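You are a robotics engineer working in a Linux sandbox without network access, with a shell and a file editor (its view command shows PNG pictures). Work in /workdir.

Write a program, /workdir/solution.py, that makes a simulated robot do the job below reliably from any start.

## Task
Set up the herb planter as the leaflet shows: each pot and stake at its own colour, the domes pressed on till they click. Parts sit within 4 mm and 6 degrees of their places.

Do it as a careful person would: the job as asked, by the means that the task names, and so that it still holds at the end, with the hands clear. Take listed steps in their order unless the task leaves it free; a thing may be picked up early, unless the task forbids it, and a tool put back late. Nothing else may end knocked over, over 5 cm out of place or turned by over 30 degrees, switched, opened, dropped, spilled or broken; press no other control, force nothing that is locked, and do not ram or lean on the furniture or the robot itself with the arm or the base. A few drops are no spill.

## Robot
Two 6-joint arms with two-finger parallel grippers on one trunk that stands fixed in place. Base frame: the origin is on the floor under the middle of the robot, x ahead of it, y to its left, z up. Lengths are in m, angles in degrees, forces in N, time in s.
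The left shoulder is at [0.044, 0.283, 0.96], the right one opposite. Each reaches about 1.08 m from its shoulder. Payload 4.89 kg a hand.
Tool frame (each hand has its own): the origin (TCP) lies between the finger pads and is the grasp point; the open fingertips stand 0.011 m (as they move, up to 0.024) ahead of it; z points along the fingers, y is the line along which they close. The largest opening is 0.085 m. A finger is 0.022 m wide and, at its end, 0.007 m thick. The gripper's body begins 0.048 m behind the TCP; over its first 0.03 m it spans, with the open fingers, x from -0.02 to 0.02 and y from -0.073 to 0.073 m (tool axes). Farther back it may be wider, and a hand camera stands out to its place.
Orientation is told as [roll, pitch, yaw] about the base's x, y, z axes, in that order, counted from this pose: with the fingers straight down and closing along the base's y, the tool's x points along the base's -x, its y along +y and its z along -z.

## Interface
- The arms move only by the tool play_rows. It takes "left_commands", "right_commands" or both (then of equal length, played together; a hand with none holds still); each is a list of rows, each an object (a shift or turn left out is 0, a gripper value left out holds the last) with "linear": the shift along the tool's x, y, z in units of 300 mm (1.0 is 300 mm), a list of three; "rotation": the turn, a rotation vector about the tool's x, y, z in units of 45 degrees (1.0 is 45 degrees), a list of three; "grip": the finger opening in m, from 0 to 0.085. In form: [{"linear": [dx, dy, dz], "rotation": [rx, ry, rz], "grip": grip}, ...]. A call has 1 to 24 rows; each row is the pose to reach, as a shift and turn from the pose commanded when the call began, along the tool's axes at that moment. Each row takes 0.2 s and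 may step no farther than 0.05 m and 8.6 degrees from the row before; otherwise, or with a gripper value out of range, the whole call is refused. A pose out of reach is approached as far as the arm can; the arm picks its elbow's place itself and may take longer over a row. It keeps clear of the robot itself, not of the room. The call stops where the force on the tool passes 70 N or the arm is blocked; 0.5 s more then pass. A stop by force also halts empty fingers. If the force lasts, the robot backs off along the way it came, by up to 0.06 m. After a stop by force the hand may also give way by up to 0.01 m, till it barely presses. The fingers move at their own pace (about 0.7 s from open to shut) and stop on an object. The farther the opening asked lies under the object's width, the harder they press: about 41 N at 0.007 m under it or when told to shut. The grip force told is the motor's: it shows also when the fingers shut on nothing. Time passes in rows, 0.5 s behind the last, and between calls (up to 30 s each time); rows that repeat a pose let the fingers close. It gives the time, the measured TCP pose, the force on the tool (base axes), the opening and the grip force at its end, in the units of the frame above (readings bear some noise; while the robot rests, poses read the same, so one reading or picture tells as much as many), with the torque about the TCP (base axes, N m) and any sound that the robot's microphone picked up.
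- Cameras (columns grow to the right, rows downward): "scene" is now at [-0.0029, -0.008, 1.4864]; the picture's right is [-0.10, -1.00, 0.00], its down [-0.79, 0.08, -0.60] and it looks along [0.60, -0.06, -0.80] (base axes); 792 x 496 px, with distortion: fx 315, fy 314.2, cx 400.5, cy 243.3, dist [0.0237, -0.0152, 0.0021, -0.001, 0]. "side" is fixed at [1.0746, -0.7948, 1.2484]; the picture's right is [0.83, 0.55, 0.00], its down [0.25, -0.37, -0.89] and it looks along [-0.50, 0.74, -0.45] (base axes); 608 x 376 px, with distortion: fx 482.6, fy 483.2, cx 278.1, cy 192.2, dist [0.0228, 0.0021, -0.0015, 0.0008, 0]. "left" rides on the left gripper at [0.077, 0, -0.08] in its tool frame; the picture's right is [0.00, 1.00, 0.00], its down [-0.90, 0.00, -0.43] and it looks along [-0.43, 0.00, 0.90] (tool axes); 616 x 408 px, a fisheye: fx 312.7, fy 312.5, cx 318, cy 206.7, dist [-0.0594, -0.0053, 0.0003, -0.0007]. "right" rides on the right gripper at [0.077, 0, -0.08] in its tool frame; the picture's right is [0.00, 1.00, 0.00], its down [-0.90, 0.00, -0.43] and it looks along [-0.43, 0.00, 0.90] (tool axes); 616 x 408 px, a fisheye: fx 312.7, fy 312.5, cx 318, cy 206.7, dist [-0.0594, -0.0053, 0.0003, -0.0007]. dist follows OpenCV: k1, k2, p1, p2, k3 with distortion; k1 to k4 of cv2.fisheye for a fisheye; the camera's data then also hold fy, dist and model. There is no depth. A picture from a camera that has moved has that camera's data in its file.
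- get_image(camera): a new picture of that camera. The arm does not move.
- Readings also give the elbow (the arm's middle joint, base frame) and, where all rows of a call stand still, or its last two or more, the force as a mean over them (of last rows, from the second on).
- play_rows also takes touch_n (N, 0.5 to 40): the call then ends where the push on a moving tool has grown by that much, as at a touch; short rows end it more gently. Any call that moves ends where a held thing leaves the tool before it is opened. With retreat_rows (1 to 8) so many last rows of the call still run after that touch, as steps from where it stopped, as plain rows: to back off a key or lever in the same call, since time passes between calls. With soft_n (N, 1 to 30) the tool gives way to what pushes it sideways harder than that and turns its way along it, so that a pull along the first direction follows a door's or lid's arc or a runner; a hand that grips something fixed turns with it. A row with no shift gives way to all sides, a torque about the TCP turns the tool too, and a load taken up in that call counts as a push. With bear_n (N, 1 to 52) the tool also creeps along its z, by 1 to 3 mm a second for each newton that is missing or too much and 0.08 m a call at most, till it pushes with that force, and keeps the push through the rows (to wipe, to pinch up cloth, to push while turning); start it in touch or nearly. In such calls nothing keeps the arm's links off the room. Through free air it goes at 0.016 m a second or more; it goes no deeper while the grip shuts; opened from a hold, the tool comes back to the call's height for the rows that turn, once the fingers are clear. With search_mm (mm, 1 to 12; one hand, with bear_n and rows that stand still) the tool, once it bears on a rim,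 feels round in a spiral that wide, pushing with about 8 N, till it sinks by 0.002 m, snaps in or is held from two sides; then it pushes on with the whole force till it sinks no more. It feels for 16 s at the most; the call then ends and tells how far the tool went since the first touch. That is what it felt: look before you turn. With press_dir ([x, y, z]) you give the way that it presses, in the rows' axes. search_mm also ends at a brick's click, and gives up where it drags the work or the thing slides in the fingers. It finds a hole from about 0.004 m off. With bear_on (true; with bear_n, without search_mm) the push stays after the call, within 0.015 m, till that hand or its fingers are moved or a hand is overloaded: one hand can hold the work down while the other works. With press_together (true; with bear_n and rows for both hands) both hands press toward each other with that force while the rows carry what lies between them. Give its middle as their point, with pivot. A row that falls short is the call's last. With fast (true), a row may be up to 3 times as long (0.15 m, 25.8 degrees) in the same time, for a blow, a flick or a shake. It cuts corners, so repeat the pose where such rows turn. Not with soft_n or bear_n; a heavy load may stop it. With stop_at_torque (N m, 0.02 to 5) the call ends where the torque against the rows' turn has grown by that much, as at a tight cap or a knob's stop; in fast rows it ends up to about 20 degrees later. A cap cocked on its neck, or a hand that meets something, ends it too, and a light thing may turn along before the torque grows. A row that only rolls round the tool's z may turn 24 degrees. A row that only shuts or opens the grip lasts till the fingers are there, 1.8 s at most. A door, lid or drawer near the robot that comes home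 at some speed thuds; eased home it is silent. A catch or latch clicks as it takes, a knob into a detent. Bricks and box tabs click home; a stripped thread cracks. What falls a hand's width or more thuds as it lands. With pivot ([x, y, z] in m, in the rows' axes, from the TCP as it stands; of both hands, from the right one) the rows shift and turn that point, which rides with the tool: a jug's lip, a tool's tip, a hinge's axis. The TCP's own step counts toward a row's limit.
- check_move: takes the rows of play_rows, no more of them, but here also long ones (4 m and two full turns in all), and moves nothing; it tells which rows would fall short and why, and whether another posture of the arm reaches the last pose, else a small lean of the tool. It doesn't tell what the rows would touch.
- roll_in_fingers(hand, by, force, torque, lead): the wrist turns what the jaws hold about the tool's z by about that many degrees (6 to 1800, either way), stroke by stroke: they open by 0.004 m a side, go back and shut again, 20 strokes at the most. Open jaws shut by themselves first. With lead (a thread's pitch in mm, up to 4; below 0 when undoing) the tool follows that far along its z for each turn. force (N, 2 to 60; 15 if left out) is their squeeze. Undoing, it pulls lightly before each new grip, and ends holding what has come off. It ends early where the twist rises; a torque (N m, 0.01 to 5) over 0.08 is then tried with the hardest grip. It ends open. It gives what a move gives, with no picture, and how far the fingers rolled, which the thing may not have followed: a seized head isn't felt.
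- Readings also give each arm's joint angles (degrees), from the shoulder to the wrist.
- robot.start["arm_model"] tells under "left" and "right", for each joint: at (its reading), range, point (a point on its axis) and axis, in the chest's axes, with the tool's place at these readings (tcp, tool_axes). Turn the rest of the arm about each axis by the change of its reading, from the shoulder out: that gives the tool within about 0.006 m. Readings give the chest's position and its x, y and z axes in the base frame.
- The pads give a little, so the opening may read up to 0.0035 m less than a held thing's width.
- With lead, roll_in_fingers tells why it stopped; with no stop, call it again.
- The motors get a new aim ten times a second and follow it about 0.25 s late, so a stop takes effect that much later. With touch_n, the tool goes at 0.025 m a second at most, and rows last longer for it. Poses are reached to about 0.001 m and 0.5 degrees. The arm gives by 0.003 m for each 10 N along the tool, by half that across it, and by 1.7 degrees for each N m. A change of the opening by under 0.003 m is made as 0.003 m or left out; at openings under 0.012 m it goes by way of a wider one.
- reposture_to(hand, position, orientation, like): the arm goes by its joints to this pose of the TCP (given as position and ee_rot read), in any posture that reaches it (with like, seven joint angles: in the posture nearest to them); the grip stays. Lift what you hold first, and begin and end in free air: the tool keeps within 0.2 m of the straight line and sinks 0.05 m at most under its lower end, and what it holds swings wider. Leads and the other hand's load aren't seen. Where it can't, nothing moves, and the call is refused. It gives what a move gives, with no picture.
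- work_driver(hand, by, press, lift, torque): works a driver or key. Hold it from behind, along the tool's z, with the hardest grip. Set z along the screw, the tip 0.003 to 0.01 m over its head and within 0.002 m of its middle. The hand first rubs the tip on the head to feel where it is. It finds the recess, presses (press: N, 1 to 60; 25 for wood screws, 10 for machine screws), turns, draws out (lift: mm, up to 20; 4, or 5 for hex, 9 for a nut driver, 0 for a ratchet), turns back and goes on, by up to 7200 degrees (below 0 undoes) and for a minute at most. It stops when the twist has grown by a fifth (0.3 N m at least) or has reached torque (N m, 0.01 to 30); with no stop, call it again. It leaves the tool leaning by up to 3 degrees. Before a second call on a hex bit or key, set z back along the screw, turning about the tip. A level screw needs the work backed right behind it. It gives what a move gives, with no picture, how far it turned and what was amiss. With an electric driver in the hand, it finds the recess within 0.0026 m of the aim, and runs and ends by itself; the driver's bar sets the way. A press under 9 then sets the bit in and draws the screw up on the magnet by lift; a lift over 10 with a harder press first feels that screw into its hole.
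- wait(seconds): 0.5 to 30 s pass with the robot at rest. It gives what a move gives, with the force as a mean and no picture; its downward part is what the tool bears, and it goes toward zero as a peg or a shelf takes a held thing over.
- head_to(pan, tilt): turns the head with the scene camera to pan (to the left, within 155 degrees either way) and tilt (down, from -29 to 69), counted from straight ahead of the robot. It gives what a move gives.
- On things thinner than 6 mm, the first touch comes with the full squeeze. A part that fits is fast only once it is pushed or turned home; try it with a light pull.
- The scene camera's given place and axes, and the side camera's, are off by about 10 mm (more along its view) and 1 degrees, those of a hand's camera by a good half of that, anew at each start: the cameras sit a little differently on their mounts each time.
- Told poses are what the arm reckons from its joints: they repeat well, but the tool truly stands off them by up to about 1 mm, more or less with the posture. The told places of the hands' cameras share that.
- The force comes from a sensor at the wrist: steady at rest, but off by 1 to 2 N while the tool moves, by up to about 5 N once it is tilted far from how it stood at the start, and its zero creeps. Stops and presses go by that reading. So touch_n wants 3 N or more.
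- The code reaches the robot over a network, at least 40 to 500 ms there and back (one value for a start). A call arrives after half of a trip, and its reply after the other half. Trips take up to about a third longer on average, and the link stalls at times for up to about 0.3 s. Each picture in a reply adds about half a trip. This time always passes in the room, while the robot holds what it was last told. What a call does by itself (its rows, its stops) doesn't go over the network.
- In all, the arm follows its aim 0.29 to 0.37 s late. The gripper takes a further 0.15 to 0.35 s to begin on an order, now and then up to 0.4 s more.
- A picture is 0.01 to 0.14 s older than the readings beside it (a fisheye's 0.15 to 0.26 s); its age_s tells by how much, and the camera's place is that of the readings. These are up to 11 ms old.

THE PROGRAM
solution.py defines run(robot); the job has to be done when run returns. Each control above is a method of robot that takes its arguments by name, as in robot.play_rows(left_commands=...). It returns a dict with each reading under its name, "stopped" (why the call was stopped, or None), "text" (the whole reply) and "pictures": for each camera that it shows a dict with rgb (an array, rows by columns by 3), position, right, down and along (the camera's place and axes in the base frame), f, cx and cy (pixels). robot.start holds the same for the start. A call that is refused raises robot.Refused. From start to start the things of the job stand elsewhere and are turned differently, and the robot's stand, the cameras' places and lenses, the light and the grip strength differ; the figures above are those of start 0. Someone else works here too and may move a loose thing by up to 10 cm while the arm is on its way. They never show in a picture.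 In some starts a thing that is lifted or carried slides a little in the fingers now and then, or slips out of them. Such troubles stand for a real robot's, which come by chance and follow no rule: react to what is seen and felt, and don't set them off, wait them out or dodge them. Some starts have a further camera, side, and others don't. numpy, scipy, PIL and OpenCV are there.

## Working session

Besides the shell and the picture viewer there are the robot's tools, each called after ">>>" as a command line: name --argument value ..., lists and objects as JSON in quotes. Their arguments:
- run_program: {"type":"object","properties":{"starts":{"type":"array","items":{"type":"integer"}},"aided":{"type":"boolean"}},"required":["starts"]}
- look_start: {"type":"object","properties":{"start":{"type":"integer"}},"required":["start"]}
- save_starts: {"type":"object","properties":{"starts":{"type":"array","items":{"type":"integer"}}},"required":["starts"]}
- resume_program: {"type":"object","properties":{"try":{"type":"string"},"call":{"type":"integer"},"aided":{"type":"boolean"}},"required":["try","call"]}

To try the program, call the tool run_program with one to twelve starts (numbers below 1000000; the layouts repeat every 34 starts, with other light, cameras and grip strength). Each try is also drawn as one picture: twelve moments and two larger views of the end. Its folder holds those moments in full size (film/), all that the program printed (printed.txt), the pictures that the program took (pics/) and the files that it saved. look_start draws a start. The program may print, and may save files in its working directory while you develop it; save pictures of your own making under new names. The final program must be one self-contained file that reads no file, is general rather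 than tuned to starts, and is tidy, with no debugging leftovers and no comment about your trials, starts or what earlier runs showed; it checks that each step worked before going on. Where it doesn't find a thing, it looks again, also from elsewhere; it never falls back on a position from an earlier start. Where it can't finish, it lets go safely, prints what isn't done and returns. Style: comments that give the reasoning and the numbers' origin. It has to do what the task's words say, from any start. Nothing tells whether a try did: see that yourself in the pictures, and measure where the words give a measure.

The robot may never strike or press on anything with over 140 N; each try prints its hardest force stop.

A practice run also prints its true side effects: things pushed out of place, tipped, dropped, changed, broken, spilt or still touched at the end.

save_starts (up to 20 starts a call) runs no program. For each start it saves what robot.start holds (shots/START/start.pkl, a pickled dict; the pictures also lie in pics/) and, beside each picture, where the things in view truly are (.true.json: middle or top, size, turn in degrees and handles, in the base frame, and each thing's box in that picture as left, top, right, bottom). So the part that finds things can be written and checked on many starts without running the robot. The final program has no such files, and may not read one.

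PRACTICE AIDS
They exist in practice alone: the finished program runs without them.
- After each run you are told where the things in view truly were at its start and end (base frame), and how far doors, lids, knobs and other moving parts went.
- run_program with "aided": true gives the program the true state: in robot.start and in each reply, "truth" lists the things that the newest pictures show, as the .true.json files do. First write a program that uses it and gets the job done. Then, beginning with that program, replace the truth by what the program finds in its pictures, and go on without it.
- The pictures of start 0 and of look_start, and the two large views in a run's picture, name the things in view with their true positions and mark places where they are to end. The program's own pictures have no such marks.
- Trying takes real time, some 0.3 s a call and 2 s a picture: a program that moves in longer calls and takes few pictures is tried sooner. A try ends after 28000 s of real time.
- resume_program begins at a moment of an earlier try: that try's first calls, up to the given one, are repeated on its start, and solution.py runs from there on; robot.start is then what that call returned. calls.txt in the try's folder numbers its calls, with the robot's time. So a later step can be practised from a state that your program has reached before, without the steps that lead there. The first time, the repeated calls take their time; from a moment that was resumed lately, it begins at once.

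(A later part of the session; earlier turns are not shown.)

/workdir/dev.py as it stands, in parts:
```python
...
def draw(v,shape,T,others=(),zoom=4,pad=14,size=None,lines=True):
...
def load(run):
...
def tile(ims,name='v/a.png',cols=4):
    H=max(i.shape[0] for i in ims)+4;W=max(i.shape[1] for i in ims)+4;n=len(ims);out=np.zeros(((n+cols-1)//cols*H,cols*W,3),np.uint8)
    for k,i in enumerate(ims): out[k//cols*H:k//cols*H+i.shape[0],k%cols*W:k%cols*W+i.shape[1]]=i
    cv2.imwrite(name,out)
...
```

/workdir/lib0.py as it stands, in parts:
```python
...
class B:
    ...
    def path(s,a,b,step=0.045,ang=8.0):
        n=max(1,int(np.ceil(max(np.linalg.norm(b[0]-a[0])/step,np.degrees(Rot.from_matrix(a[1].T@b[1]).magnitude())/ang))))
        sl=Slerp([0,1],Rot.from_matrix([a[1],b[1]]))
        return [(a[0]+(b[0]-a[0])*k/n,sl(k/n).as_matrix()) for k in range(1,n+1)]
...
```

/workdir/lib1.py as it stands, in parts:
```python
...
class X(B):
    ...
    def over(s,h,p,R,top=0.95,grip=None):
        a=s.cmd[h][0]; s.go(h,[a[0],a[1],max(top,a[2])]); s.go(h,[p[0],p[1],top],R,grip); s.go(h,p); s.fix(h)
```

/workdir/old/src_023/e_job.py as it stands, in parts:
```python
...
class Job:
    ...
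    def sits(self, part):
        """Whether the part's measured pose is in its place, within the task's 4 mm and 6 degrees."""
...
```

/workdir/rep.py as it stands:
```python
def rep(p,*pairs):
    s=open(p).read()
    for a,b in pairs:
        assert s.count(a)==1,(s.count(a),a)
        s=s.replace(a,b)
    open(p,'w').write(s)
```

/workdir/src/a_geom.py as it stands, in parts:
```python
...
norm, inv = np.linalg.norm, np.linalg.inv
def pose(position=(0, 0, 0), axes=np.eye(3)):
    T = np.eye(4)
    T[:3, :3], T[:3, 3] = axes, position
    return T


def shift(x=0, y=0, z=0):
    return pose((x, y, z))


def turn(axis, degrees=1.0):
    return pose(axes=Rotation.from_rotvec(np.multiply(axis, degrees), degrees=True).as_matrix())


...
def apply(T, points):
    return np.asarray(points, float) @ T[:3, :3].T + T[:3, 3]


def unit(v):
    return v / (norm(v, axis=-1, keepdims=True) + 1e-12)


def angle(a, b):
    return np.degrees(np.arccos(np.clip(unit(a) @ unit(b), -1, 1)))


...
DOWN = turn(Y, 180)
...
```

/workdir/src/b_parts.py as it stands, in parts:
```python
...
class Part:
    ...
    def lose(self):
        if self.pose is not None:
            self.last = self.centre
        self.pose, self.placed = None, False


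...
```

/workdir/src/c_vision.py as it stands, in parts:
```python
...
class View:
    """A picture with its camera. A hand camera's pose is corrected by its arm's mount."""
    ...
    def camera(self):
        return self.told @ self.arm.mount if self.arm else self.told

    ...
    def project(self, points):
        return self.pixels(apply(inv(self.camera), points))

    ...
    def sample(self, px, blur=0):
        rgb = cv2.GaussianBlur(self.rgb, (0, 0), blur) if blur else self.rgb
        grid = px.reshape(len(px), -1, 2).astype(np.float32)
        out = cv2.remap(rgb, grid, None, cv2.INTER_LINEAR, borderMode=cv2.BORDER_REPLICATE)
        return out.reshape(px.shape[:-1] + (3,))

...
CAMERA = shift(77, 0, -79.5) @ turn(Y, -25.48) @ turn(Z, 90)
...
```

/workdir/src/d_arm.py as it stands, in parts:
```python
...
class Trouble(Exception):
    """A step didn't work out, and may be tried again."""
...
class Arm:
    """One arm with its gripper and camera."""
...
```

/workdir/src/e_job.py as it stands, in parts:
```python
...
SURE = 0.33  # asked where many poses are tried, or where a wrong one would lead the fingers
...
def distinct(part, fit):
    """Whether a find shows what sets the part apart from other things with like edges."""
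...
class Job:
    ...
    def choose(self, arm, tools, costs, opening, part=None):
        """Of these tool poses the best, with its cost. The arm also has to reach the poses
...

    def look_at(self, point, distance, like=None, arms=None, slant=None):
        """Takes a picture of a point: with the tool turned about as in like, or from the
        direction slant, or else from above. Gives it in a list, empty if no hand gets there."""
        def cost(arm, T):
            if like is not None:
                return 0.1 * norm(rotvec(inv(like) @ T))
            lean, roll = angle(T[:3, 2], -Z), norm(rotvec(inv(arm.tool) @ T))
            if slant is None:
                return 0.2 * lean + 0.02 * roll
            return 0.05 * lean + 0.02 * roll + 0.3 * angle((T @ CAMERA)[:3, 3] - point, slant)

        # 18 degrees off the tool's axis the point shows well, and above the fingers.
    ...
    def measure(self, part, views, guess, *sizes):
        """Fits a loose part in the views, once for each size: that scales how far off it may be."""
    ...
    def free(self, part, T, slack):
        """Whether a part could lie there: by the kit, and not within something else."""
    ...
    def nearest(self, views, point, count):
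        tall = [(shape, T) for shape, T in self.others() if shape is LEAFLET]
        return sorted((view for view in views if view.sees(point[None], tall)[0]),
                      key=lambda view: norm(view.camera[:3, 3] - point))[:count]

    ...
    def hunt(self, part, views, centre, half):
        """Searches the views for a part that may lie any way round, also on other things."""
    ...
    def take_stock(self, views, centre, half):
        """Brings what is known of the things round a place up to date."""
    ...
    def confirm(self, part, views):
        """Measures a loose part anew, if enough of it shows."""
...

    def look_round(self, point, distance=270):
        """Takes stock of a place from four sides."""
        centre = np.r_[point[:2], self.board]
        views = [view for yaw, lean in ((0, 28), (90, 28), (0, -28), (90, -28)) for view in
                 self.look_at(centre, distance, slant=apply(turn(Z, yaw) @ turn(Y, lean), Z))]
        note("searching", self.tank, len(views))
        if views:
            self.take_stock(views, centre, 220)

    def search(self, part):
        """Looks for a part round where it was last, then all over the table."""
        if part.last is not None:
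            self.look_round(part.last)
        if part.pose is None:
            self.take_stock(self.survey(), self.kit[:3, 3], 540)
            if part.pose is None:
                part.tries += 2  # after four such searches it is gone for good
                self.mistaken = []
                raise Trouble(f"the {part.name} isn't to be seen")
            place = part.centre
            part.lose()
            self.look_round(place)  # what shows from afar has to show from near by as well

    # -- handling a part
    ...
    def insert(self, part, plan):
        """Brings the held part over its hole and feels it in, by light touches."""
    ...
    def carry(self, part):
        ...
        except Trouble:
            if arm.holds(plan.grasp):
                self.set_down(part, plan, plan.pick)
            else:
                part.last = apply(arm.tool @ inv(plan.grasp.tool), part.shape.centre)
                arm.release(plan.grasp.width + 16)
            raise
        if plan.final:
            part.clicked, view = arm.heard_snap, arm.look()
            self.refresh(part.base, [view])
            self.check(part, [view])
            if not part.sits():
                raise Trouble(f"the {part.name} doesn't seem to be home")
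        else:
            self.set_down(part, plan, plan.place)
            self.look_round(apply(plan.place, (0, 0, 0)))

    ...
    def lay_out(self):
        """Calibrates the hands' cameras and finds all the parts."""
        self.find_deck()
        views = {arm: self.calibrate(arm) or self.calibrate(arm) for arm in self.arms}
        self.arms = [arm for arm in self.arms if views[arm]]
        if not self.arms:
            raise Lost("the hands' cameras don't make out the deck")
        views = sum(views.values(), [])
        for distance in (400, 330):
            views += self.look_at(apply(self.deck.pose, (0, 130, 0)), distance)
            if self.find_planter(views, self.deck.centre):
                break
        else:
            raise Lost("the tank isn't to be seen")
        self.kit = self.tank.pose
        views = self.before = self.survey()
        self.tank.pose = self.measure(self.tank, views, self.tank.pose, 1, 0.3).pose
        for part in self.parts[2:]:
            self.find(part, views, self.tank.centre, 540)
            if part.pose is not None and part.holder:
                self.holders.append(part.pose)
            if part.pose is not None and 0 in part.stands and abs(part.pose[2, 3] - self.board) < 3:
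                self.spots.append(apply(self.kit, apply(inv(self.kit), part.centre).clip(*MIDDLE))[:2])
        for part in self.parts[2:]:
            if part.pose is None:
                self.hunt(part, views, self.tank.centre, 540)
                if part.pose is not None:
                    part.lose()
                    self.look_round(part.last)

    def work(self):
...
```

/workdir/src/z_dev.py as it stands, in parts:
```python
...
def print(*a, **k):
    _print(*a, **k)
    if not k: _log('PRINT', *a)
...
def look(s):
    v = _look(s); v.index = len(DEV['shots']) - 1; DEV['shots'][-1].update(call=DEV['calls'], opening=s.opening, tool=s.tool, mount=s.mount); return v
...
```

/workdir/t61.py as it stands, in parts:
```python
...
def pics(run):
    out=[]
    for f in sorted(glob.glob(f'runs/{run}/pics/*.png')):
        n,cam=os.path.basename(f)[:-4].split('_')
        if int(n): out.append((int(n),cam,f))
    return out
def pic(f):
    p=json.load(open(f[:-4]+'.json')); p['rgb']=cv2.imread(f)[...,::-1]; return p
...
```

View /workdir/runs/034_start145/film.png

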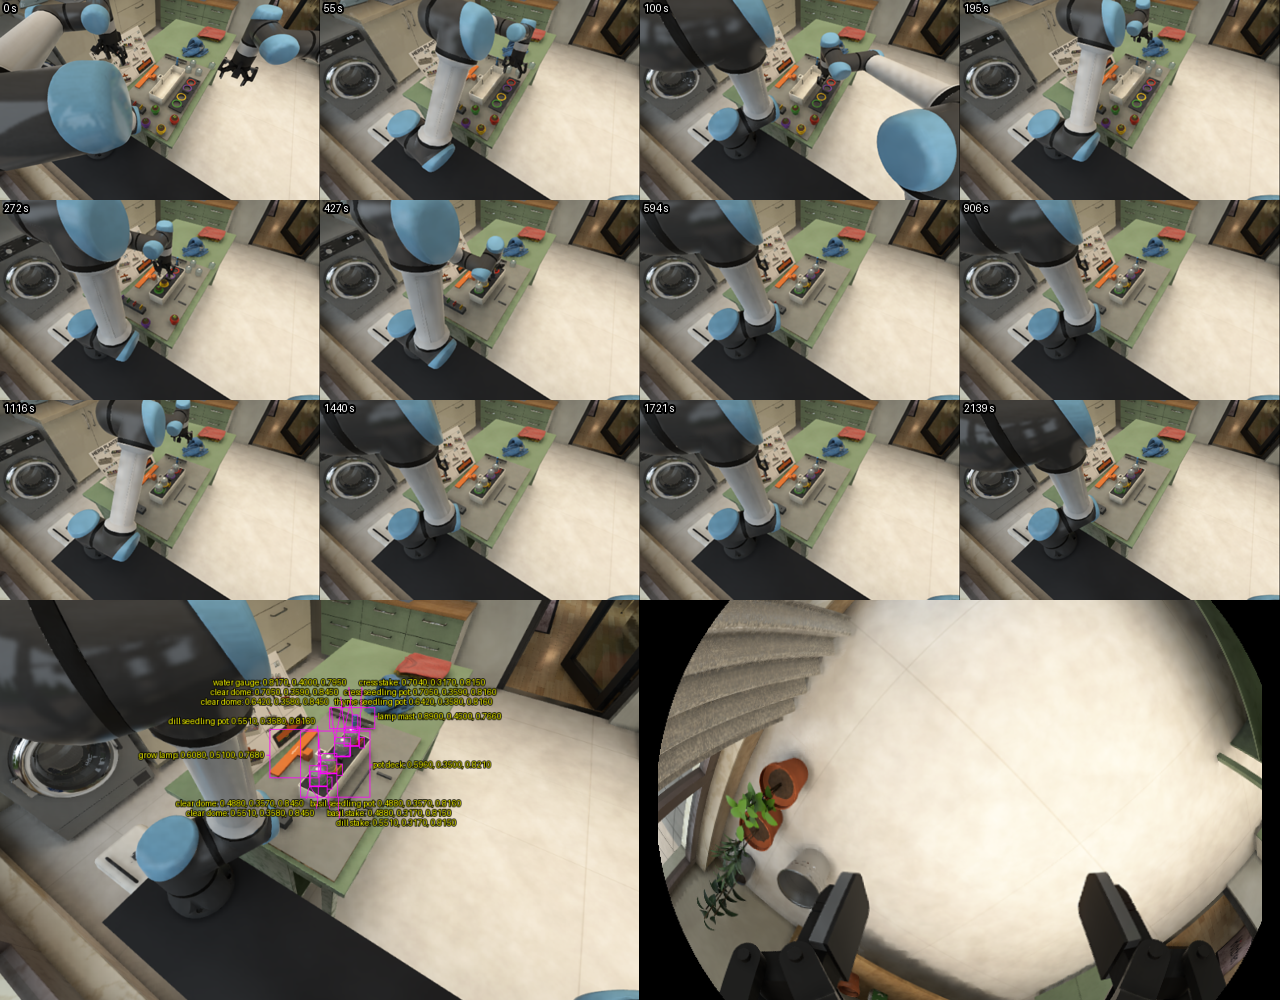

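```bash
cd /workdir; cat > t69.py <<'EOF'
from t61 import *
S=pickle.load(open('/tmp/j145.pkl','rb'))
class R: start=pickle.load(open(f'shots/9/start.pkl','rb'))
j=Job(R); A={a.side:a for a in j.arms}; F={n:(c,f) for n,c,f in pics('034_start145')}; P={p.name:p for p in j.parts}
for k,m in S['mounts'].items(): A[k].mount=m
def V(n,op=85): v=View(pic(F[n][1]),A[F[n][0]],op); v.index=n; return v
j.kit=S['kit']; j.board=S['board']; j.before=[V(n) for n in S['views']]
for n,T in S['poses'].items(): P[n].pose=T
j.holders=[p.pose for p in j.parts if p.holder]; part=P['purple stake']; T0=part.pose
for p in j.parts[1:14]:
    if p is not part: p.origin=p.pose; p.pose=p.goal; p.placed=True
def note(w,p,f=None,*a):
    if not isinstance(f,Fit) or p is not part: return
    c=apply(f.pose,p.shape.centre)
    if w!='candidate' or norm(c-(335,529,779))<25 or f.share>.33 and f.length>25:
        pts=apply(f.pose,p.shape.points); rgb=np.concatenate([v.sample(v.project(pts)) for v in f.views])
        print('  ',w,c.round(),f.pose[:3,2].round(2),f'sh{f.share:.2f} p{f.pinned:.2f} L{f.length:.0f}',[v.index for v in f.views],j.free(p,f.pose,3),distinct(p,f))
Job.hunt.__globals__['note']=note
if __name__=='__main__':
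    ims=[]
    for idx in ((346,349,352,355),(380,383,386,389),(418,421,424,427)):
        views=[V(n) for n in idx]; print(idx); part.pose=T0; part.strayed=False
        j.confirm(part,j.nearest(views,part.centre,4)); part.pose=None
        ims+=[draw(v,part.shape,T0,size=340,pad=40) for v in views]
        j.hunt(part,views,np.r_[335,529,j.board],220)
    tile(ims); part.pose=None; print('survey')
    j.hunt(part,[V(n) for n in (393,396,399,402,405,408,411,414)],j.kit[:3,3],540)
EOF
OMP_NUM_THREADS=1 python t69.py
```

```text
(346, 349, 352, 355)
   stock [335. 529. 778.] [0. 0. 1.] sh0.63 p0.11 L38 [352, 349, 355, 346] True True
   candidate [334. 529. 778.] [0.02 0.02 1.  ] sh0.64 p0.11 L34 [352, 349, 355, 346] True True
   candidate [331. 529. 770.] [0.13 0.01 0.99] sh0.63 p0.02 L34 [352, 349, 355, 346] True True
   candidate [331. 529. 809.] [ 0.18 -0.03 -0.98] sh0.58 p0.04 L82 [352, 349, 355, 346] True True
   candidate [331. 528. 779.] [ 0.21 -0.04 -0.98] sh0.60 p0.01 L45 [352, 349, 355, 346] True True
   candidate [332. 529. 796.] [ 0.32 -0.03 -0.95] sh0.57 p0.01 L79 [352, 349, 355, 346] True True
   candidate [339. 528. 782.] [-0.33 -0.03 -0.94] sh0.62 p0.01 L53 [352, 349, 355, 346] True True
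   candidate [336. 529. 805.] [-0.4  -0.02 -0.91] sh0.56 p0.10 L71 [352, 349, 355, 346] True True
   candidate [338. 528. 767.] [-0.38  0.03  0.92] sh0.56 p0.01 L60 [346, 352, 349, 355] True True
   candidate [333. 529. 791.] [0.3  0.02 0.96] sh0.55 p0.01 L62 [352, 349, 355, 346] True True
   candidate [347. 529. 813.] [-0.54 -0.02 -0.84] sh0.46 p0.03 L103 [352, 349, 355, 346] True True
   candidate [335. 530. 815.] [ 0.5  -0.03 -0.86] sh0.47 p0.01 L114 [352, 349, 355, 346] True True
   candidate [337. 530. 814.] [-0.56  0.03  0.83] sh0.46 p0.01 L113 [352, 349, 355, 346] True True
   candidate [332. 528. 761.] [-0.67  0.04  0.74] sh0.35 p0.00 L49 [352, 349, 355, 346] True True
   candidate [338. 528. 764.] [-0.62 -0.02 -0.78] sh0.25 p0.00 L31 [346, 352, 349, 355] False True
   candidate [554. 413. 863.] [ 0.82 -0.31 -0.48] sh0.41 p0.00 L44 [349, 352, 355] True True
   candidate [334. 529. 778.] [0.02 0.02 1.  ] sh0.64 p0.11 L34 [352, 349, 355, 346] True True
   candidate [325. 529. 778.] [0.01 0.01 1.  ] sh0.37 p0.00 L42 [352, 349, 355, 346] True True
   candidate [348. 528. 778.] [0.05 0.03 1.  ] sh0.39 p0.00 L49 [346, 352, 349, 355] True True
   candidate [312. 529. 779.] [-0.01  0.03  1.  ] sh0.21 p0.01 L61 [352, 349, 355, 346] True True
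   candidate [351. 515. 779.] [0.01 0.02 1.  ] sh0.09 p0.03 L52 [346, 352, 349, 355] True True
   candidate [319. 542. 778.] [-0.04  0.02  1.  ] sh0.12 p0.04 L49 [352, 349, 355, 346] True True
(380, 383, 386, 389)
   stock [335. 529. 778.] [-0.  0.  1.] sh0.63 p0.09 L39 [389, 383, 386, 380] True True
   candidate [335. 529. 778.] [0.01 0.01 1.  ] sh0.63 p0.10 L34 [389, 383, 386, 380] True True
   candidate [335. 530. 809.] [ 0.01 -0.03 -1.  ] sh0.58 p0.04 L66 [389, 383, 386, 380] True True
   candidate [334. 529. 777.] [0.03 0.01 1.  ] sh0.63 p0.11 L33 [389, 383, 386, 380] True True
   candidate [326. 528. 773.] [0.34 0.03 0.94] sh0.55 p0.01 L41 [389, 383, 386, 380] True True
   candidate [337. 529. 792.] [-0.37 -0.03 -0.93] sh0.57 p0.05 L55 [389, 383, 386, 380] True True
   candidate [330. 529. 780.] [ 0.28 -0.03 -0.96] sh0.57 p0.09 L49 [389, 383, 386, 380] True True
   candidate [341. 530. 812.] [-0.42 -0.02 -0.9 ] sh0.50 p0.00 L85 [389, 383, 386, 380] True True
   candidate [340. 528. 768.] [-0.26  0.05  0.96] sh0.52 p0.01 L42 [380, 389, 383, 386] True True
   candidate [332. 529. 803.] [ 0.31 -0.03 -0.95] sh0.55 p0.02 L86 [389, 383, 386, 380] True True
   candidate [333. 529. 798.] [0.29 0.04 0.96] sh0.51 p0.00 L65 [389, 383, 386, 380] True True
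   candidate [328. 528. 764.] [0.5  0.04 0.87] sh0.53 p0.02 L45 [389, 383, 386, 380] True True
   candidate [342. 529. 803.] [-0.39 -0.03 -0.92] sh0.52 p0.02 L74 [389, 383, 386, 380] True True
   candidate [328. 529. 772.] [-0.02 -0.03 -1.  ] sh0.48 p0.01 L22 [389, 383, 386, 380] True True
   candidate [330. 528. 764.] [-0.69 -0.02 -0.72] sh0.28 p0.00 L38 [389, 383, 386, 380] True True
   candidate [337. 530. 809.] [-0.7   0.03  0.71] sh0.42 p0.01 L123 [389, 383, 386, 380] True True
   candidate [319. 528. 771.] [0.8  0.02 0.61] sh0.45 p0.01 L95 [389, 383, 386, 380] True True
   candidate [554. 421. 867.] [ 0.75 -0.45 -0.49] sh0.44 p0.00 L27 [389, 383, 386] True True
   candidate [335. 529. 778.] [0.   0.01 1.  ] sh0.63 p0.10 L34 [389, 383, 386, 380] True True
   candidate [325. 529. 778.] [-0.01  0.01  1.  ] sh0.38 p0.01 L41 [389, 383, 386, 380] True True
   candidate [348. 529. 778.] [0.03 0.03 1.  ] sh0.29 p0.00 L48 [380, 389, 383, 386] True True
   candidate [314. 529. 779.] [0.02 0.02 1.  ] sh0.24 p0.00 L58 [389, 383, 386, 380] True True
   candidate [350. 516. 779.] [0.01 0.01 1.  ] sh0.09 p0.02 L51 [380, 389, 383, 386] True True
   candidate [317. 542. 777.] [-0.04 -0.02  1.  ] sh0.13 p0.04 L53 [389, 383, 386, 380] True True
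(418, 421, 424, 427)
   stock [335. 529. 778.] [-0.  0.  1.] sh0.59 p0.09 L34 [427, 421, 424, 418] True True
   candidate [336. 529. 778.] [-0.04  0.01  1.  ] sh0.60 p0.10 L34 [427, 421, 424, 418] True True
   candidate [335. 530. 807.] [-0.12 -0.03 -0.99] sh0.59 p0.14 L53 [427, 421, 424, 418] True True
   candidate [328. 528. 767.] [0.28 0.03 0.96] sh0.57 p0.01 L48 [421, 427, 424, 418] True True
   candidate [334. 529. 796.] [ 0.07 -0.03 -1.  ] sh0.55 p0.09 L49 [427, 421, 424, 418] True True
   candidate [334. 529. 795.] [0.1  0.02 1.  ] sh0.54 p0.01 L57 [427, 421, 424, 418] True True
   candidate [336. 529. 775.] [-0.05  0.01  1.  ] sh0.57 p0.02 L33 [427, 421, 424, 418] True True
   candidate [331. 528. 775.] [ 0.19 -0.04 -0.98] sh0.49 p0.01 L32 [421, 427, 424, 418] True True
   candidate [333. 530. 813.] [0.49 0.02 0.87] sh0.46 p0.04 L85 [427, 421, 424, 418] True True
   candidate [331. 529. 792.] [0.49 0.02 0.87] sh0.53 p0.02 L73 [421, 427, 424, 418] True True
   candidate [338. 528. 766.] [-0.38 -0.03 -0.93] sh0.53 p0.01 L25 [418, 427, 421, 424] True True
   candidate [331. 529. 800.] [ 0.41 -0.03 -0.91] sh0.46 p0.02 L80 [421, 427, 424, 418] True True
   candidate [333. 528. 765.] [ 0.5  -0.03 -0.87] sh0.28 p0.00 L37 [427, 421, 424, 418] True True
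   candidate [341. 528. 761.] [-0.66  0.03  0.75] sh0.43 p0.00 L80 [418, 427, 421, 424] True True
   candidate [335. 530. 808.] [-0.71  0.03  0.71] sh0.40 p0.01 L115 [427, 421, 424, 418] True True
   candidate [334. 528. 781.] [-0.75 -0.02 -0.66] sh0.38 p0.00 L77 [427, 421, 424, 418] True True
   candidate [322. 528. 761.] [0.98 0.02 0.18] sh0.14 p0.00 L42 [421, 427, 424, 418] True True
   candidate [556. 412. 862.] [ 0.81 -0.33 -0.48] sh0.40 p0.00 L38 [427, 424, 421] True True
   candidate [336. 529. 778.] [-0.04  0.01  1.  ] sh0.60 p0.10 L34 [427, 421, 424, 418] True True
   candidate [324. 529. 779.] [0.01 0.01 1.  ] sh0.34 p0.01 L42 [421, 427, 424, 418] True True
   candidate [348. 529. 778.] [0.04 0.03 1.  ] sh0.30 p0.00 L46 [418, 427, 421, 424] True True
   candidate [318. 542. 778.] [-0.05 -0.02  1.  ] sh0.11 p0.04 L54 [421, 427, 424, 418] True True
   candidate [353. 542. 778.] [ 0.02 -0.03  1.  ] sh0.09 p0.02 L60 [418, 427, 421, 424] True True
survey
   candidate [335. 529. 780.] [ 0. -0.  1.] sh0.53 p0.34 L32 [405, 408, 402] True True
   candidate [335. 529. 780.] [ 0.01 -0.    1.  ] sh0.53 p0.34 L32 [405, 408, 402] True True
   candidate [334. 539. 775.] [ 0.01 -0.29  0.96] sh0.33 p0.02 L19 [405, 408, 402] True True
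   candidate [336. 523. 822.] [-0.07  0.37 -0.93] sh0.36 p0.10 L31 [405, 402] True True
   candidate [335. 529. 780.] [ 0. -0.  1.] sh0.53 p0.34 L32 [405, 408, 402] True True
   found [335. 529. 780.] [ 0. -0.  1.] sh0.53 p0.34 L32 [405, 408, 402] True True
```

View /workdir/v/a.png

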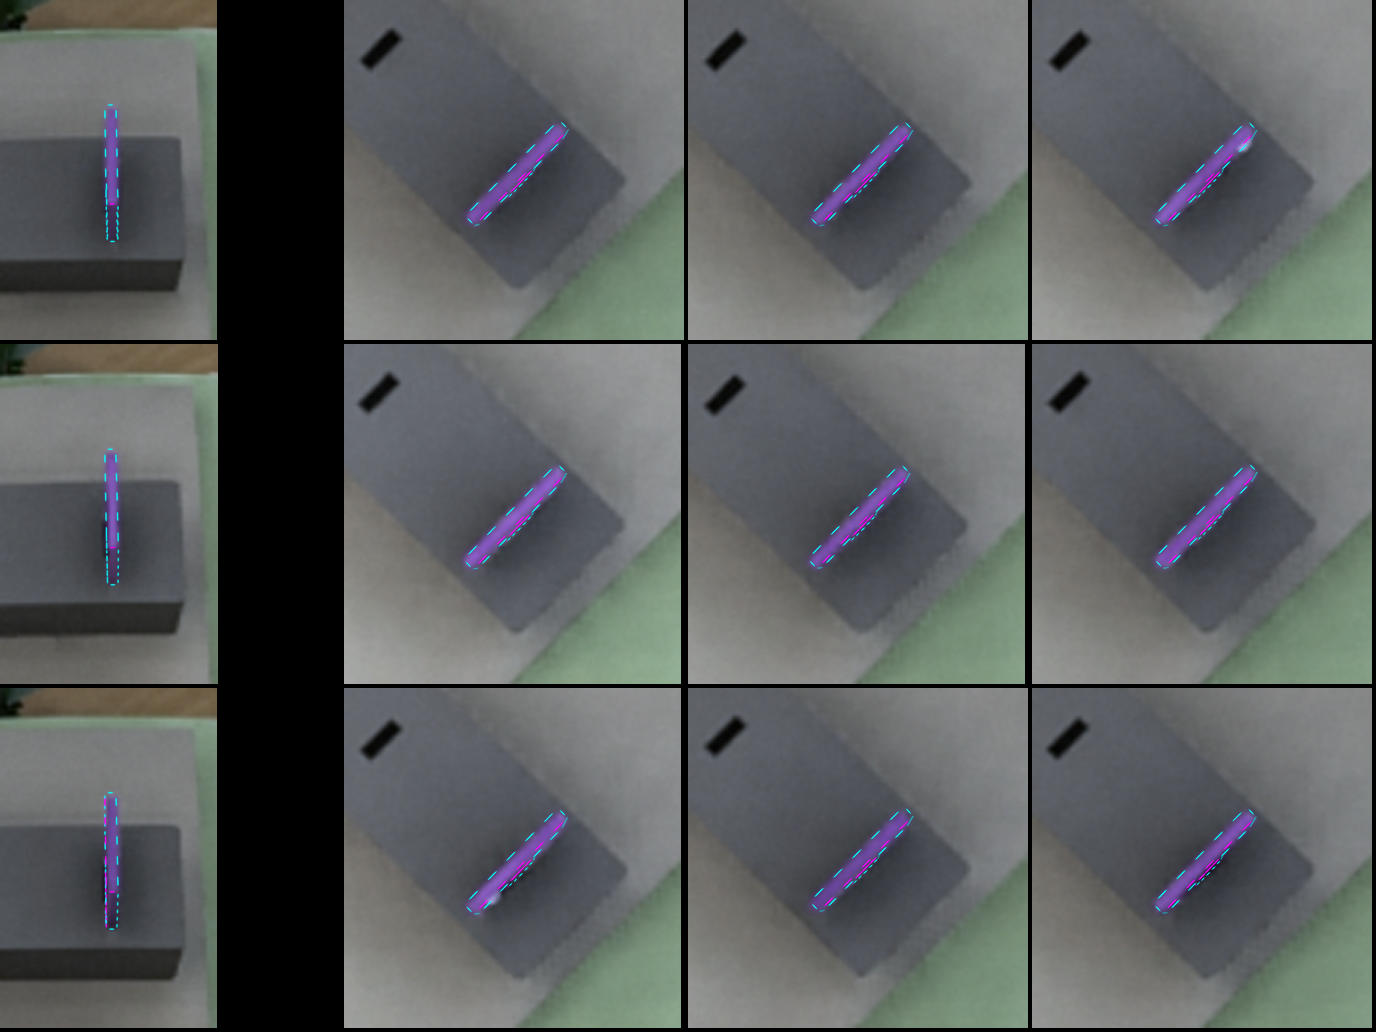

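```bash
cd /workdir; cat src/d_arm.py | sed -n 1,110p; cat > t70.py <<'EOF'
from t69 import *
arm=A['left']; point=np.r_[335,529,j.board]; part.pose=None
for distance in (270,340):
    back = inv(shift(*CAMERA[:3, 3]) @ turn(Y, -18) @ shift(z=distance))
    tools = np.array([shift(*point) @ turn(Z, yaw) @ turn(Y, lean) @ DOWN @ turn(Y, -18) @ back for yaw in range(0, 360, 15) for lean in range(-40, 41, 20)])
    for arm in j.arms:
        best={}
        for T in tools:
            c=j.choose(arm,[T] if 0 else T[None],np.zeros(1),85)[0]
            d=unit((T@CAMERA)[:3,3]-point); k=(int(round(angle(d,Z))),int(round(np.degrees(np.arctan2(d[1],d[0]))/45)*45) if angle(d,Z)>1 else 0)
            if c<best.get(k,np.inf): best[k]=round(c,1)
        print(distance,arm.side,{k:float(v) for k,v in sorted(best.items())})
EOF
OMP_NUM_THREADS=1 python t70.py
```

```text
# ------------------------------------------------------------------------------------ moving

class Trouble(Exception):
    """A step didn't work out, and may be tried again."""


class Lost(Exception):
    """Trying again is of no use."""


def raised(T, by):
    return shift(z=by) @ T


class Arm:
    """One arm with its gripper and camera."""

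    def __init__(self, robot, side):
        self.robot, self.side = robot, side
        self.mount = np.eye(4)
        self.heard_snap = False
        self.barred = []  # tool poses that turned out to be blocked
        self.read(robot.start)
        model = robot.start["arm_model"][side]
        used = [0, 1, 3, 4, 5, 6]  # the model's third joint is a dummy
        chest = pose(np.multiply(robot.start["chest position"], 1000),
                     np.transpose(robot.start["chest axes"]))
        self.zero, self.limits = np.array(model["at"])[used], np.array(model["range"])[used]
        self.pivots = apply(chest, np.multiply(model["point"], 1000)[used])
        self.axes = unit(np.array(model["axis"])[used] @ chest[:3, :3].T)
        self.rest = chest @ pose(np.multiply(model["tcp"], 1000), np.transpose(model["tool_axes"]))

    def read(self, reply):
        side = self.side
        axes = Rotation.from_euler("xyz", reply[side + "_ee_rot"], degrees=True).as_matrix()
        self.tool = pose(np.multiply(reply[side + "_position"], 1000), axes) @ DOWN
        self.opening = 1000 * reply[side + "_opening"]
        self.force = np.array(reply[side + "_contact_force"])
        self.joints = np.delete(reply[side + "_joint angles"], 2)
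        self.heard_snap |= any(line.startswith("heard") and "snap" in line
                               for line in reply["text"].splitlines())

    def forward(self, joints):
        """For rows of joint angles: the tool's poses, and the joints' places and axes."""
        T = np.tile(np.eye(4), (len(joints), 1, 1))
        places, axes = [], []
        for pivot, axis, change in zip(self.pivots, self.axes, (joints - self.zero).T):
            places.append(T[:, :3, :3] @ pivot + T[:, :3, 3])
            axes.append(T[:, :3, :3] @ axis)
            link = np.tile(np.eye(4), (len(joints), 1, 1))
            link[:, :3, :3] = Rotation.from_rotvec(np.outer(change, axis), degrees=True).as_matrix()
            link[:, :3, 3] = pivot - link[:, :3, :3] @ pivot
            T = T @ link
        return T @ self.rest, np.stack(places, 1), np.stack(axes, 1)

    def solve(self, poses):
        """Joint angles for tool poses, elbow up and hand down, and which of them are usable."""
        poses = np.array(poses)
        out = poses[:, :2, 3] - self.pivots[0, :2]
        q = np.tile([0.0, 10, 90, 100, 90, 0], (len(poses), 1))
        # The arms are mirror images; each hand stands some 14 degrees inside its arm's plane.
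        way = np.sign(self.axes[0, 2])
        q[:, 0] = way * np.degrees(np.arctan2(out[:, 1], out[:, 0])) - 14
        q[:, 5] = q[:, 0] - way * np.degrees(np.arctan2(-poses[:, 0, 1], poses[:, 1, 1]))
        for _ in range(20):
            T, places, axes = self.forward(q)
            twist = Rotation.from_matrix(poses[:, :3, :3] @ T[:, :3, :3].transpose(0, 2, 1))
            # 300 mm, the hand's length, makes turns comparable with shifts.
            error = np.c_[poses[:, :3, 3] - T[:, :3, 3], 300 * twist.as_rotvec()]
            J = np.concatenate([np.cross(axes, T[:, None, :3, 3] - places), 300 * axes], 2)
            change = np.linalg.solve(J @ J.transpose(0, 2, 1) + 100 * np.eye(6), J @ error[..., None])
            q += np.degrees(change[..., 0]).clip(-25, 25)
            q[:, 2] = q[:, 2].clip(*self.limits[2])
        q[:, 5] = (q[:, 5] + 180) % 360 - 180
        usable = ((q > self.limits[:, 0] + 6) & (q < self.limits[:, 1] - 6)).all(1)
        return q, usable & (norm(error, axis=1) < 1) & (abs(q[:, 4] - 90) < 60)

    def strain(self, poses):
        """What speaks against these tool poses: infinite out of reach, else little where the
        elbow is neither stretched nor folded and the wrist is near the middle of its roll."""
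        poses = np.array(poses)
        q, usable = self.solve(poses)
        cost = 0.2 * (abs(q[:, 2] - 85) - 40).clip(0) + 0.02 * abs(q[:, 5])
        cost += 0.6 * (-q[:, 1] - 12).clip(0)  # no camera sees where an elbow swings back to
        # The other arm parks at 45 degrees; hand and wrist stay 400 mm before its plane.
        other = self.pivots[0] * (1, -1, 1)
        for points in (poses[:, :3, 3], poses[:, :3, 3] - 240 * poses[:, :3, 2]):
            usable &= (points - other) @ unit(X + Y * np.sign(self.pivots[0, 1])) > 400
        for T in self.barred:
            apart = norm((poses - T)[:, :3, 3], axis=1) / 60 + norm((poses - T)[:, :3, :3], axis=(1, 2))
            cost += np.where(apart < 0.15, np.inf, 20 * (1 - apart).clip(0))
        return np.where(usable, cost, np.inf)

    def links(self, tool):
        """Points along the forearm and the wrist; their housings reach 65 mm from these."""
        places = self.forward(self.solve([tool])[0])[1][0]
        return np.concatenate([np.linspace(a, b, 8) for a, b in zip(places[2:], places[3:])])

    def route(self, start, goal, pace):
        """Poses on the straight way between two, pace mm or a quarter as many degrees apart.
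        The tool turns as it would with the joints moving evenly, so that the wrist never runs
        into the end of its roll."""
        q = self.solve([start, goal])[0]
        rough = self.forward(np.linspace(*q, 13))[0]
        turned = max(norm(rotvec(inv(a) @ b)) for a, b in zip(rough, rough[1:])) * 12
        n = int(max(norm((goal - start)[:3, 3]), 4.4 * turned) / pace) + 2
        poses = self.forward(np.linspace(*q, n))[0]
        poses[:, :3, 3] = np.linspace(start[:3, 3], goal[:3, 3], n)
        return [start, *poses[1:-1], goal]

270 left {(2, -180): 43.8, (2, -135): 29.5, (2, -90): 10.4, (2, -45): 2.2, (2, 0): 0.4, (2, 45): 0.0, (2, 90): 2.1, (2, 135): 10.8, (2, 180): 30.7, (18, -180): 13.8, (18, -135): 13.1, (18, -90): 13.2, (18, -45): 13.4, (18, 0): 13.6, (18, 45): 14.3, (18, 90): 14.5, (18, 135): 14.3, (18, 180): 14.0, (22, -90): 4.2, (22, -45): 0.7, (22, 0): 0.4, (22, 135): 2.5, (22, 180): 32.6, (38, -135): 28.1, (38, -90): 9.4, (38, -45): 3.4, (38, 0): 3.0, (38, 135): 12.0, (38, 180): 32.6, (58, -90): 5.0, (58, -45): 2.7, (58, 0): 3.1, (58, 135): 5.1, (58, 180): 34.4}
270 right {}
340 left {(2, -180): 40.5, (2, -135): 30.8, (2, -90): 12.6, (2, -45): 1.2, (2, 0): 0.4, (2, 45): 0.0, (2, 90): 0.8, (2, 135): 11.9, (2, 180): 29.7, (18, -180): 17.9, (18, -135): 16.4, (18, -90): 14.6, (18, -45): 12.7, (18, 0): 12.2, (18, 45): 12.6, (18, 90): 13.8, (18, 135): 15.8, (18, 180): 17.7, (22, -90): 2.4, (22, -45): 0.7, (22, 0): 0.3, (22, 135): 0.8, (22, 180): 29.9, (38, -135): 32.5, (38, -90): 9.4, (38, -45): 2.4, (38, 0): 2.9, (38, 135): 10.9, (38, 180): 34.5, (58, -90): 3.3, (58, -45): 2.7, (58, 0): 3.1, (58, 90): 11.1, (58, 135): 3.4, (58, 180): 29.3}
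340 right {}
```

```bash
cd /workdir; cat > /tmp/e4.py <<'EOF'
import sys; sys.path.insert(0,'/workdir')
from rep import rep
rep('src/e_job.py',
('''    def look_at(self, point, distance, like=None, arms=None, slant=None):
        """Takes a picture of a point: with the tool turned about as in like, or from the
        direction slant, or else from above. Gives it in a list, empty if no hand gets there."""
''','''    def look_at(self, point, distance, like=None, arms=None, slant=None, taken=()):
        """Takes a picture of a point: with the tool turned about as in like, or from the direction
        slant and apart from the views taken, or else from above. Gives it in a list, which is
        empty if no hand gets there."""
'''),
('''            return 0.05 * lean + 0.02 * roll + 0.3 * angle((T @ CAMERA)[:3, 3] - point, slant)
''','''            way = (T @ CAMERA)[:3, 3] - point
            apart = min([20] + [angle(way, view.camera[:3, 3] - point) for view in taken])
            return 0.05 * lean + 0.02 * roll + 0.3 * angle(way, slant) - 0.5 * apart
'''),
('''    def look_round(self, point, distance=270):
        """Takes stock of a place from four sides."""
        centre = np.r_[point[:2], self.board]
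        views = [view for yaw, lean in ((0, 28), (90, 28), (0, -28), (90, -28)) for view in
                 self.look_at(centre, distance, slant=apply(turn(Z, yaw) @ turn(Y, lean), Z))]
        note("searching", self.tank, len(views))
        if views:
            self.take_stock(views, centre, 220)

    def search(self, part):
        """Looks for a part round where it was last, then all over the table."""
        if part.last is not None:
            self.look_round(part.last)
''','''    def look_round(self, point, distance=270, twist=0):
        """Takes stock of a place from four sides, and gives the pictures."""
        centre, views = np.r_[point[:2], self.board], []
        for yaw in range(twist, twist + 360, 90):
            slant = apply(turn(Z, yaw) @ turn(Y, 28), Z)
            views += self.look_at(centre, distance, slant=slant, taken=views)
        note("searching", self.tank, len(views))
        if views:
            self.take_stock(views, centre, 220)
        return views

    def look_closer(self, part):
        """What shows from afar has to show from near by as well. It is searched for afresh there;
        failing that, as when the near views show it edge on, the first find has to fit them."""
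        far = part.pose
        part.lose()
        views = self.look_round(part.last)
        if part.pose is None and self.free(part, far, 3) and self.measure(part, views, far, 0.5).share > SURE:
            part.pose = far

    def search(self, part):
        """Looks for a part round where it was last, from new sides each time, then all over."""
        if part.last is not None:
            self.look_round(part.last, twist=20 * part.tries)
'''),
('''            place = part.centre
            part.lose()
            self.look_round(place)  # what shows from afar has to show from near by as well
''','''            self.look_closer(part)
'''),
('''                if part.pose is not None:
                    part.lose()
                    self.look_round(part.last)
''','''                if part.pose is not None:
                    self.look_closer(part)
'''))
EOF
python /tmp/e4.py; for r in runs/034_start1*; do echo $r $(stat -c %y $r/pics/000_left.png | cut -c12-19) $(stat -c %y $r/film.png | cut -c12-19); done; for s in 139 146; do ls runs/034_start$s/pics/*.png | sed 's/.*\///; s/.png//' | tail -42 | tr '\n' ' '; echo; done; cat mont.py
```

```text
runs/034_start135 00:00:00 00:00:00
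runs/034_start136 00:00:00 00:00:00
runs/034_start137 00:00:00 00:00:00
runs/034_start138 00:00:00 00:00:00
runs/034_start139 00:00:00 00:00:00
runs/034_start140 00:00:00 00:00:00
runs/034_start141 00:00:00 00:00:00
runs/034_start142 00:00:00 00:00:00
runs/034_start143 00:00:00 00:00:00
runs/034_start144 00:00:00 00:00:00
runs/034_start145 00:00:00 00:00:00
runs/034_start146 00:00:00 00:00:00
354_right 360_right 363_right 370_right 376_right 380_right 388_right 395_right 399_right 411_right 414_right 417_right 420_right 426_right 433_right 436_right 439_right 443_right 446_right 459_right 462_right 465_right 468_right 475_left 479_left 489_left 492_left 496_left 502_right 508_left 516_left 523_left 528_left 533_left 536_left 540_left 547_left 553_left 557_left 560_left 563_left 566_left 
229_right 239_right 246_right 252_right 261_right 269_right 274_right 284_right 291_right 295_right 301_right 304_right 311_right 319_right 322_right 329_right 335_right 343_right 346_right 354_right 359_right 368_right 372_right 380_right 385_right 391_right 399_right 406_right 415_right 419_right 422_right 425_right 430_right 435_left 438_left 442_left 450_left 456_left 460_left 463_left 466_left 469_left 
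import sys, cv2, numpy as np
def mont(files, cols, out, scale=1.0):
    ims=[cv2.imread(f) if isinstance(f,str) else f for f in files]
    ims=[cv2.resize(i,None,fx=scale,fy=scale,interpolation=cv2.INTER_AREA if scale<1 else cv2.INTER_CUBIC) for i in ims]
    h=max(i.shape[0] for i in ims); w=max(i.shape[1] for i in ims)
    rows=(len(ims)+cols-1)//cols
    M=np.zeros((rows*h,cols*w,3),np.uint8)
    for k,i in enumerate(ims):
        M[(k//cols)*h:(k//cols)*h+i.shape[0],(k%cols)*w:(k%cols)*w+i.shape[1]]=i
    cv2.imwrite(out,M)
if __name__=='__main__':
    mont(sys.argv[4:],int(sys.argv[2]),sys.argv[1],float(sys.argv[3]))
```

```bash
cd /workdir; p=runs/034_start139/pics; python mont.py v/a.png 4 0.62 $(for n in 426 433 436 439 443 446 459 465 475 479 489 492 502 508 516 523; do ls $p/${n}_*.png; done); p=runs/034_start146/pics; python mont.py v/b.png 4 0.62 $(for n in 391 399 406 415 419 422 425 430; do ls $p/${n}_*.png; done)
```

```text
(no output)
```

View /workdir/v/a.png

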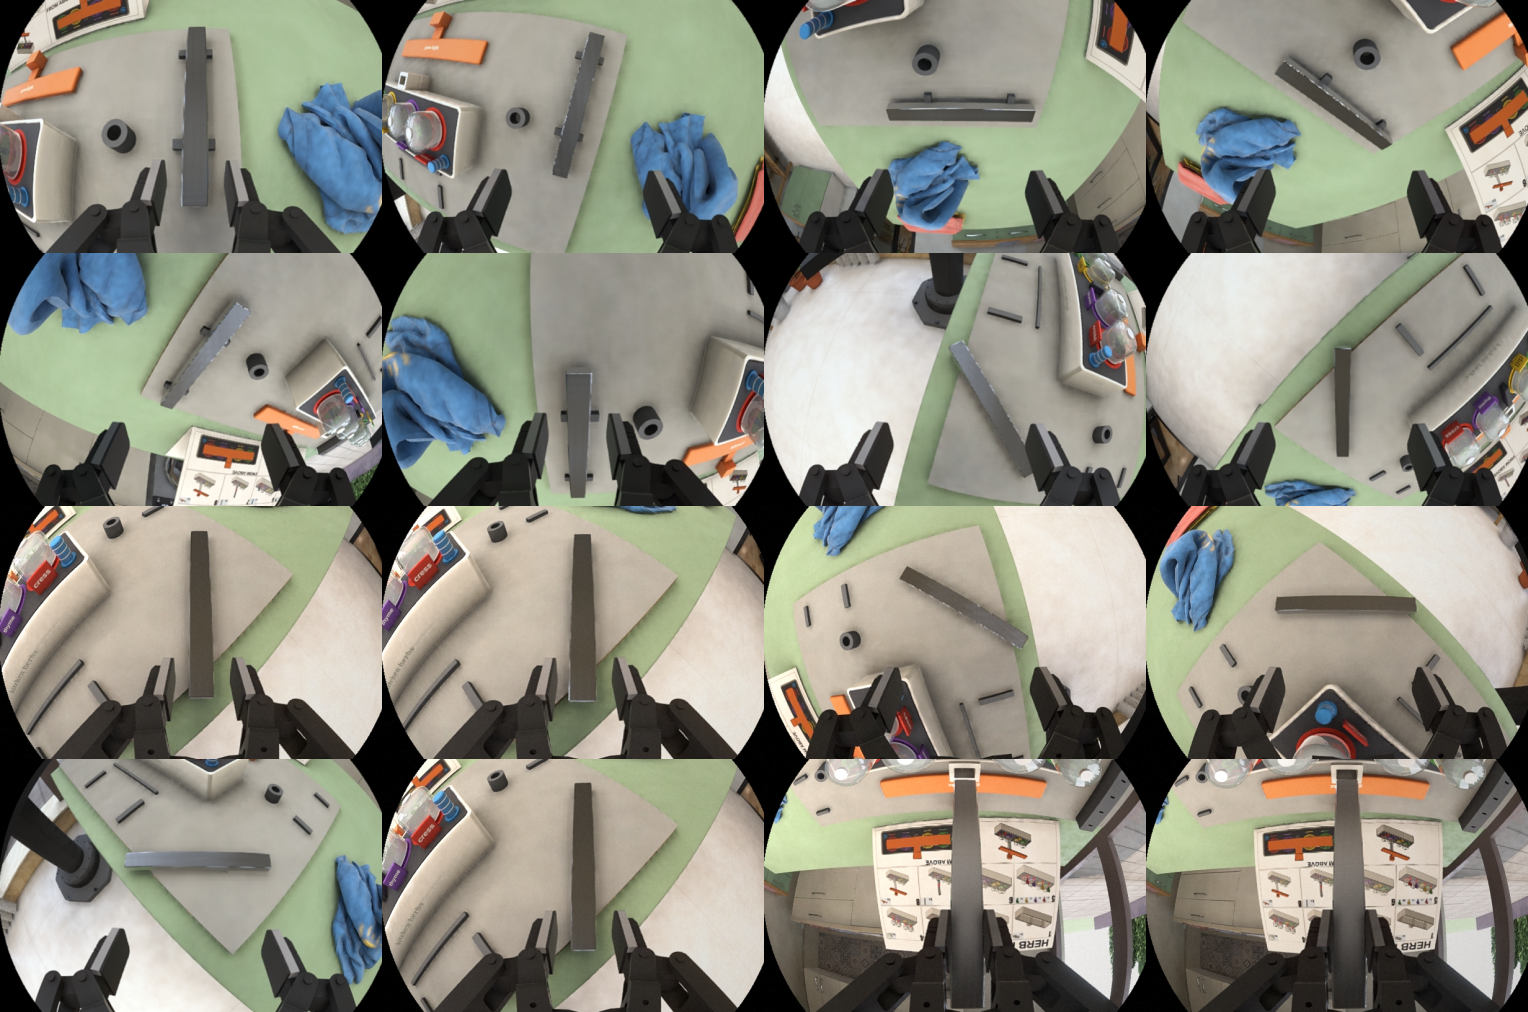

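View /workdir/v/b.png

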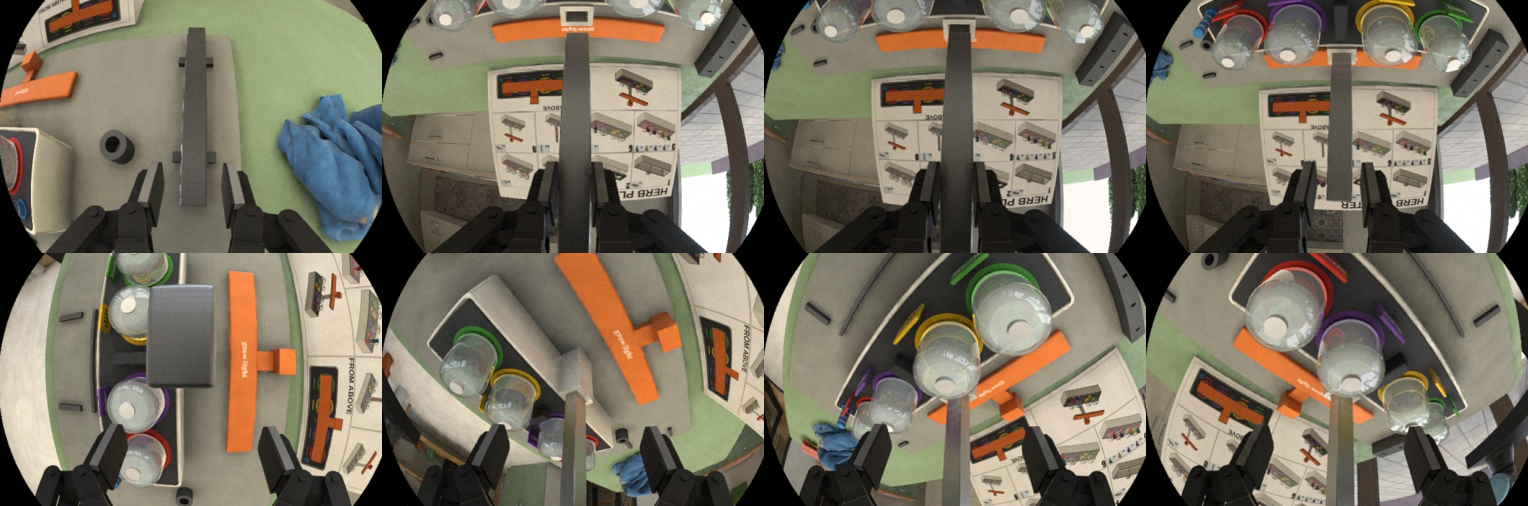

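```bash
cd /workdir; cat > /tmp/e5.py <<'EOF'
import sys; sys.path.insert(0,'/workdir')
from rep import rep
rep('src/e_job.py',
('''            part.clicked, view = arm.heard_snap, arm.look()
''','''            part.clicked, felt, view = arm.heard_snap, part.pose, arm.look()
'''),
('''            if not part.sits():
                raise Trouble(f"the {part.name} doesn't seem to be home")
''','''            if not part.sits():
                if part.pose is None:
                    part.pose = felt  # the hands keep clear of it till more pictures show it gone
                raise Trouble(f"the {part.name} doesn't seem to be home")
'''))
EOF
python /tmp/e5.py; cat > t71.py <<'EOF'
from t69 import *
import copy
real_look_round=Job.look_round
# 1: which directions the look round takes now
Arm.can=lambda *a:True; Job.park=lambda *a:None
def travel(self,arm,goal,*a,**k): arm.tool=goal
Job.travel=travel
class FV:
    def __init__(s,T): s.camera=T@CAMERA
Arm.look=lambda arm:FV(arm.tool)
ts=Job.take_stock; Job.take_stock=lambda *a:None
part.pose=None; j.active=A['left']
for point in ((335,529),(335,385),(269,305),(596,350),(890,450),(962,165)):
    for twist in (0,40,100):
        vs=j.look_round(np.array(point,float),twist=twist); d=[unit(v.camera[:3,3]-np.r_[point,j.board]) for v in vs]
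        print(point,twist,[(int(angle(x,Z)),int(np.degrees(np.arctan2(x[1],x[0])))) for x in d])
# 2: the search on the recorded pictures
Job.take_stock=ts; it=iter((380,383,386,389,393,396,399,402,405,408,411,414,418,421,424,427))
j.look_at=lambda *a,**k:[V(next(it))]; Job.hunt.__globals__['note']=lambda *a:None
part.pose=None; part.last=np.array((335,529,779.)); part.origin=T0; part.tries=2
j.search(part); print(part.pose is not None and part.centre,[p.name for p in j.parts if p.pose is None],[p.name for p in j.parts if p.placed])
EOF
OMP_NUM_THREADS=1 python t71.py
```

```text
(335, 529) 0 [(22, 0), (2, 45), (22, 119), (22, -59)]
(335, 529) 40 [(22, 0), (22, 119), (2, 45), (22, -45)]
(335, 529) 100 [(22, 119), (2, 45), (22, -59), (22, 0)]
(335, 385) 0 [(22, 0), (22, 75), (2, 14), (22, -75)]
(335, 385) 40 [(22, 29), (2, 14), (22, -75), (22, -30)]
(335, 385) 100 [(22, 75), (2, 14), (22, -75), (22, 14)]
(269, 305) 0 [(22, 0), (22, 59), (2, -14), (22, -75)]
(269, 305) 40 [(22, 29), (2, -14), (22, -90), (22, -30)]
(269, 305) 100 [(22, 59), (2, -14), (22, -75), (22, 0)]
(596, 350) 0 [(22, 0), (18, 104), (18, 180), (18, -104)]
(596, 350) 40 [(22, 45), (18, 134), (18, -150), (22, -45)]
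(596, 350) 100 [(18, 104), (18, 180), (22, -75), (22, 0)]
(890, 450) 0 [(18, -15), (18, 90), (18, 180), (18, -104)]
(890, 450) 40 [(18, 45), (18, 134), (18, -150), (18, -60)]
(890, 450) 100 [(18, 104), (18, -165), (18, -90), (18, 0)]
(962, 165) 0 [(2, 119), (22, 104), (38, 180), (22, -134)]
(962, 165) 40 [(2, -150), (38, 135), (38, -150), (22, -134)]
(962, 165) 100 [(22, 104), (38, -165), (22, -134), (2, -150)]
[334.59 528.69 780.41] [] ['tank', 'deck', 'green pot', 'yellow pot', 'purple pot', 'red pot', 'dome for the green pot', 'dome for the yellow pot', 'dome for the purple pot', 'dome for the red pot', 'green stake', 'yellow stake', 'red stake']
```

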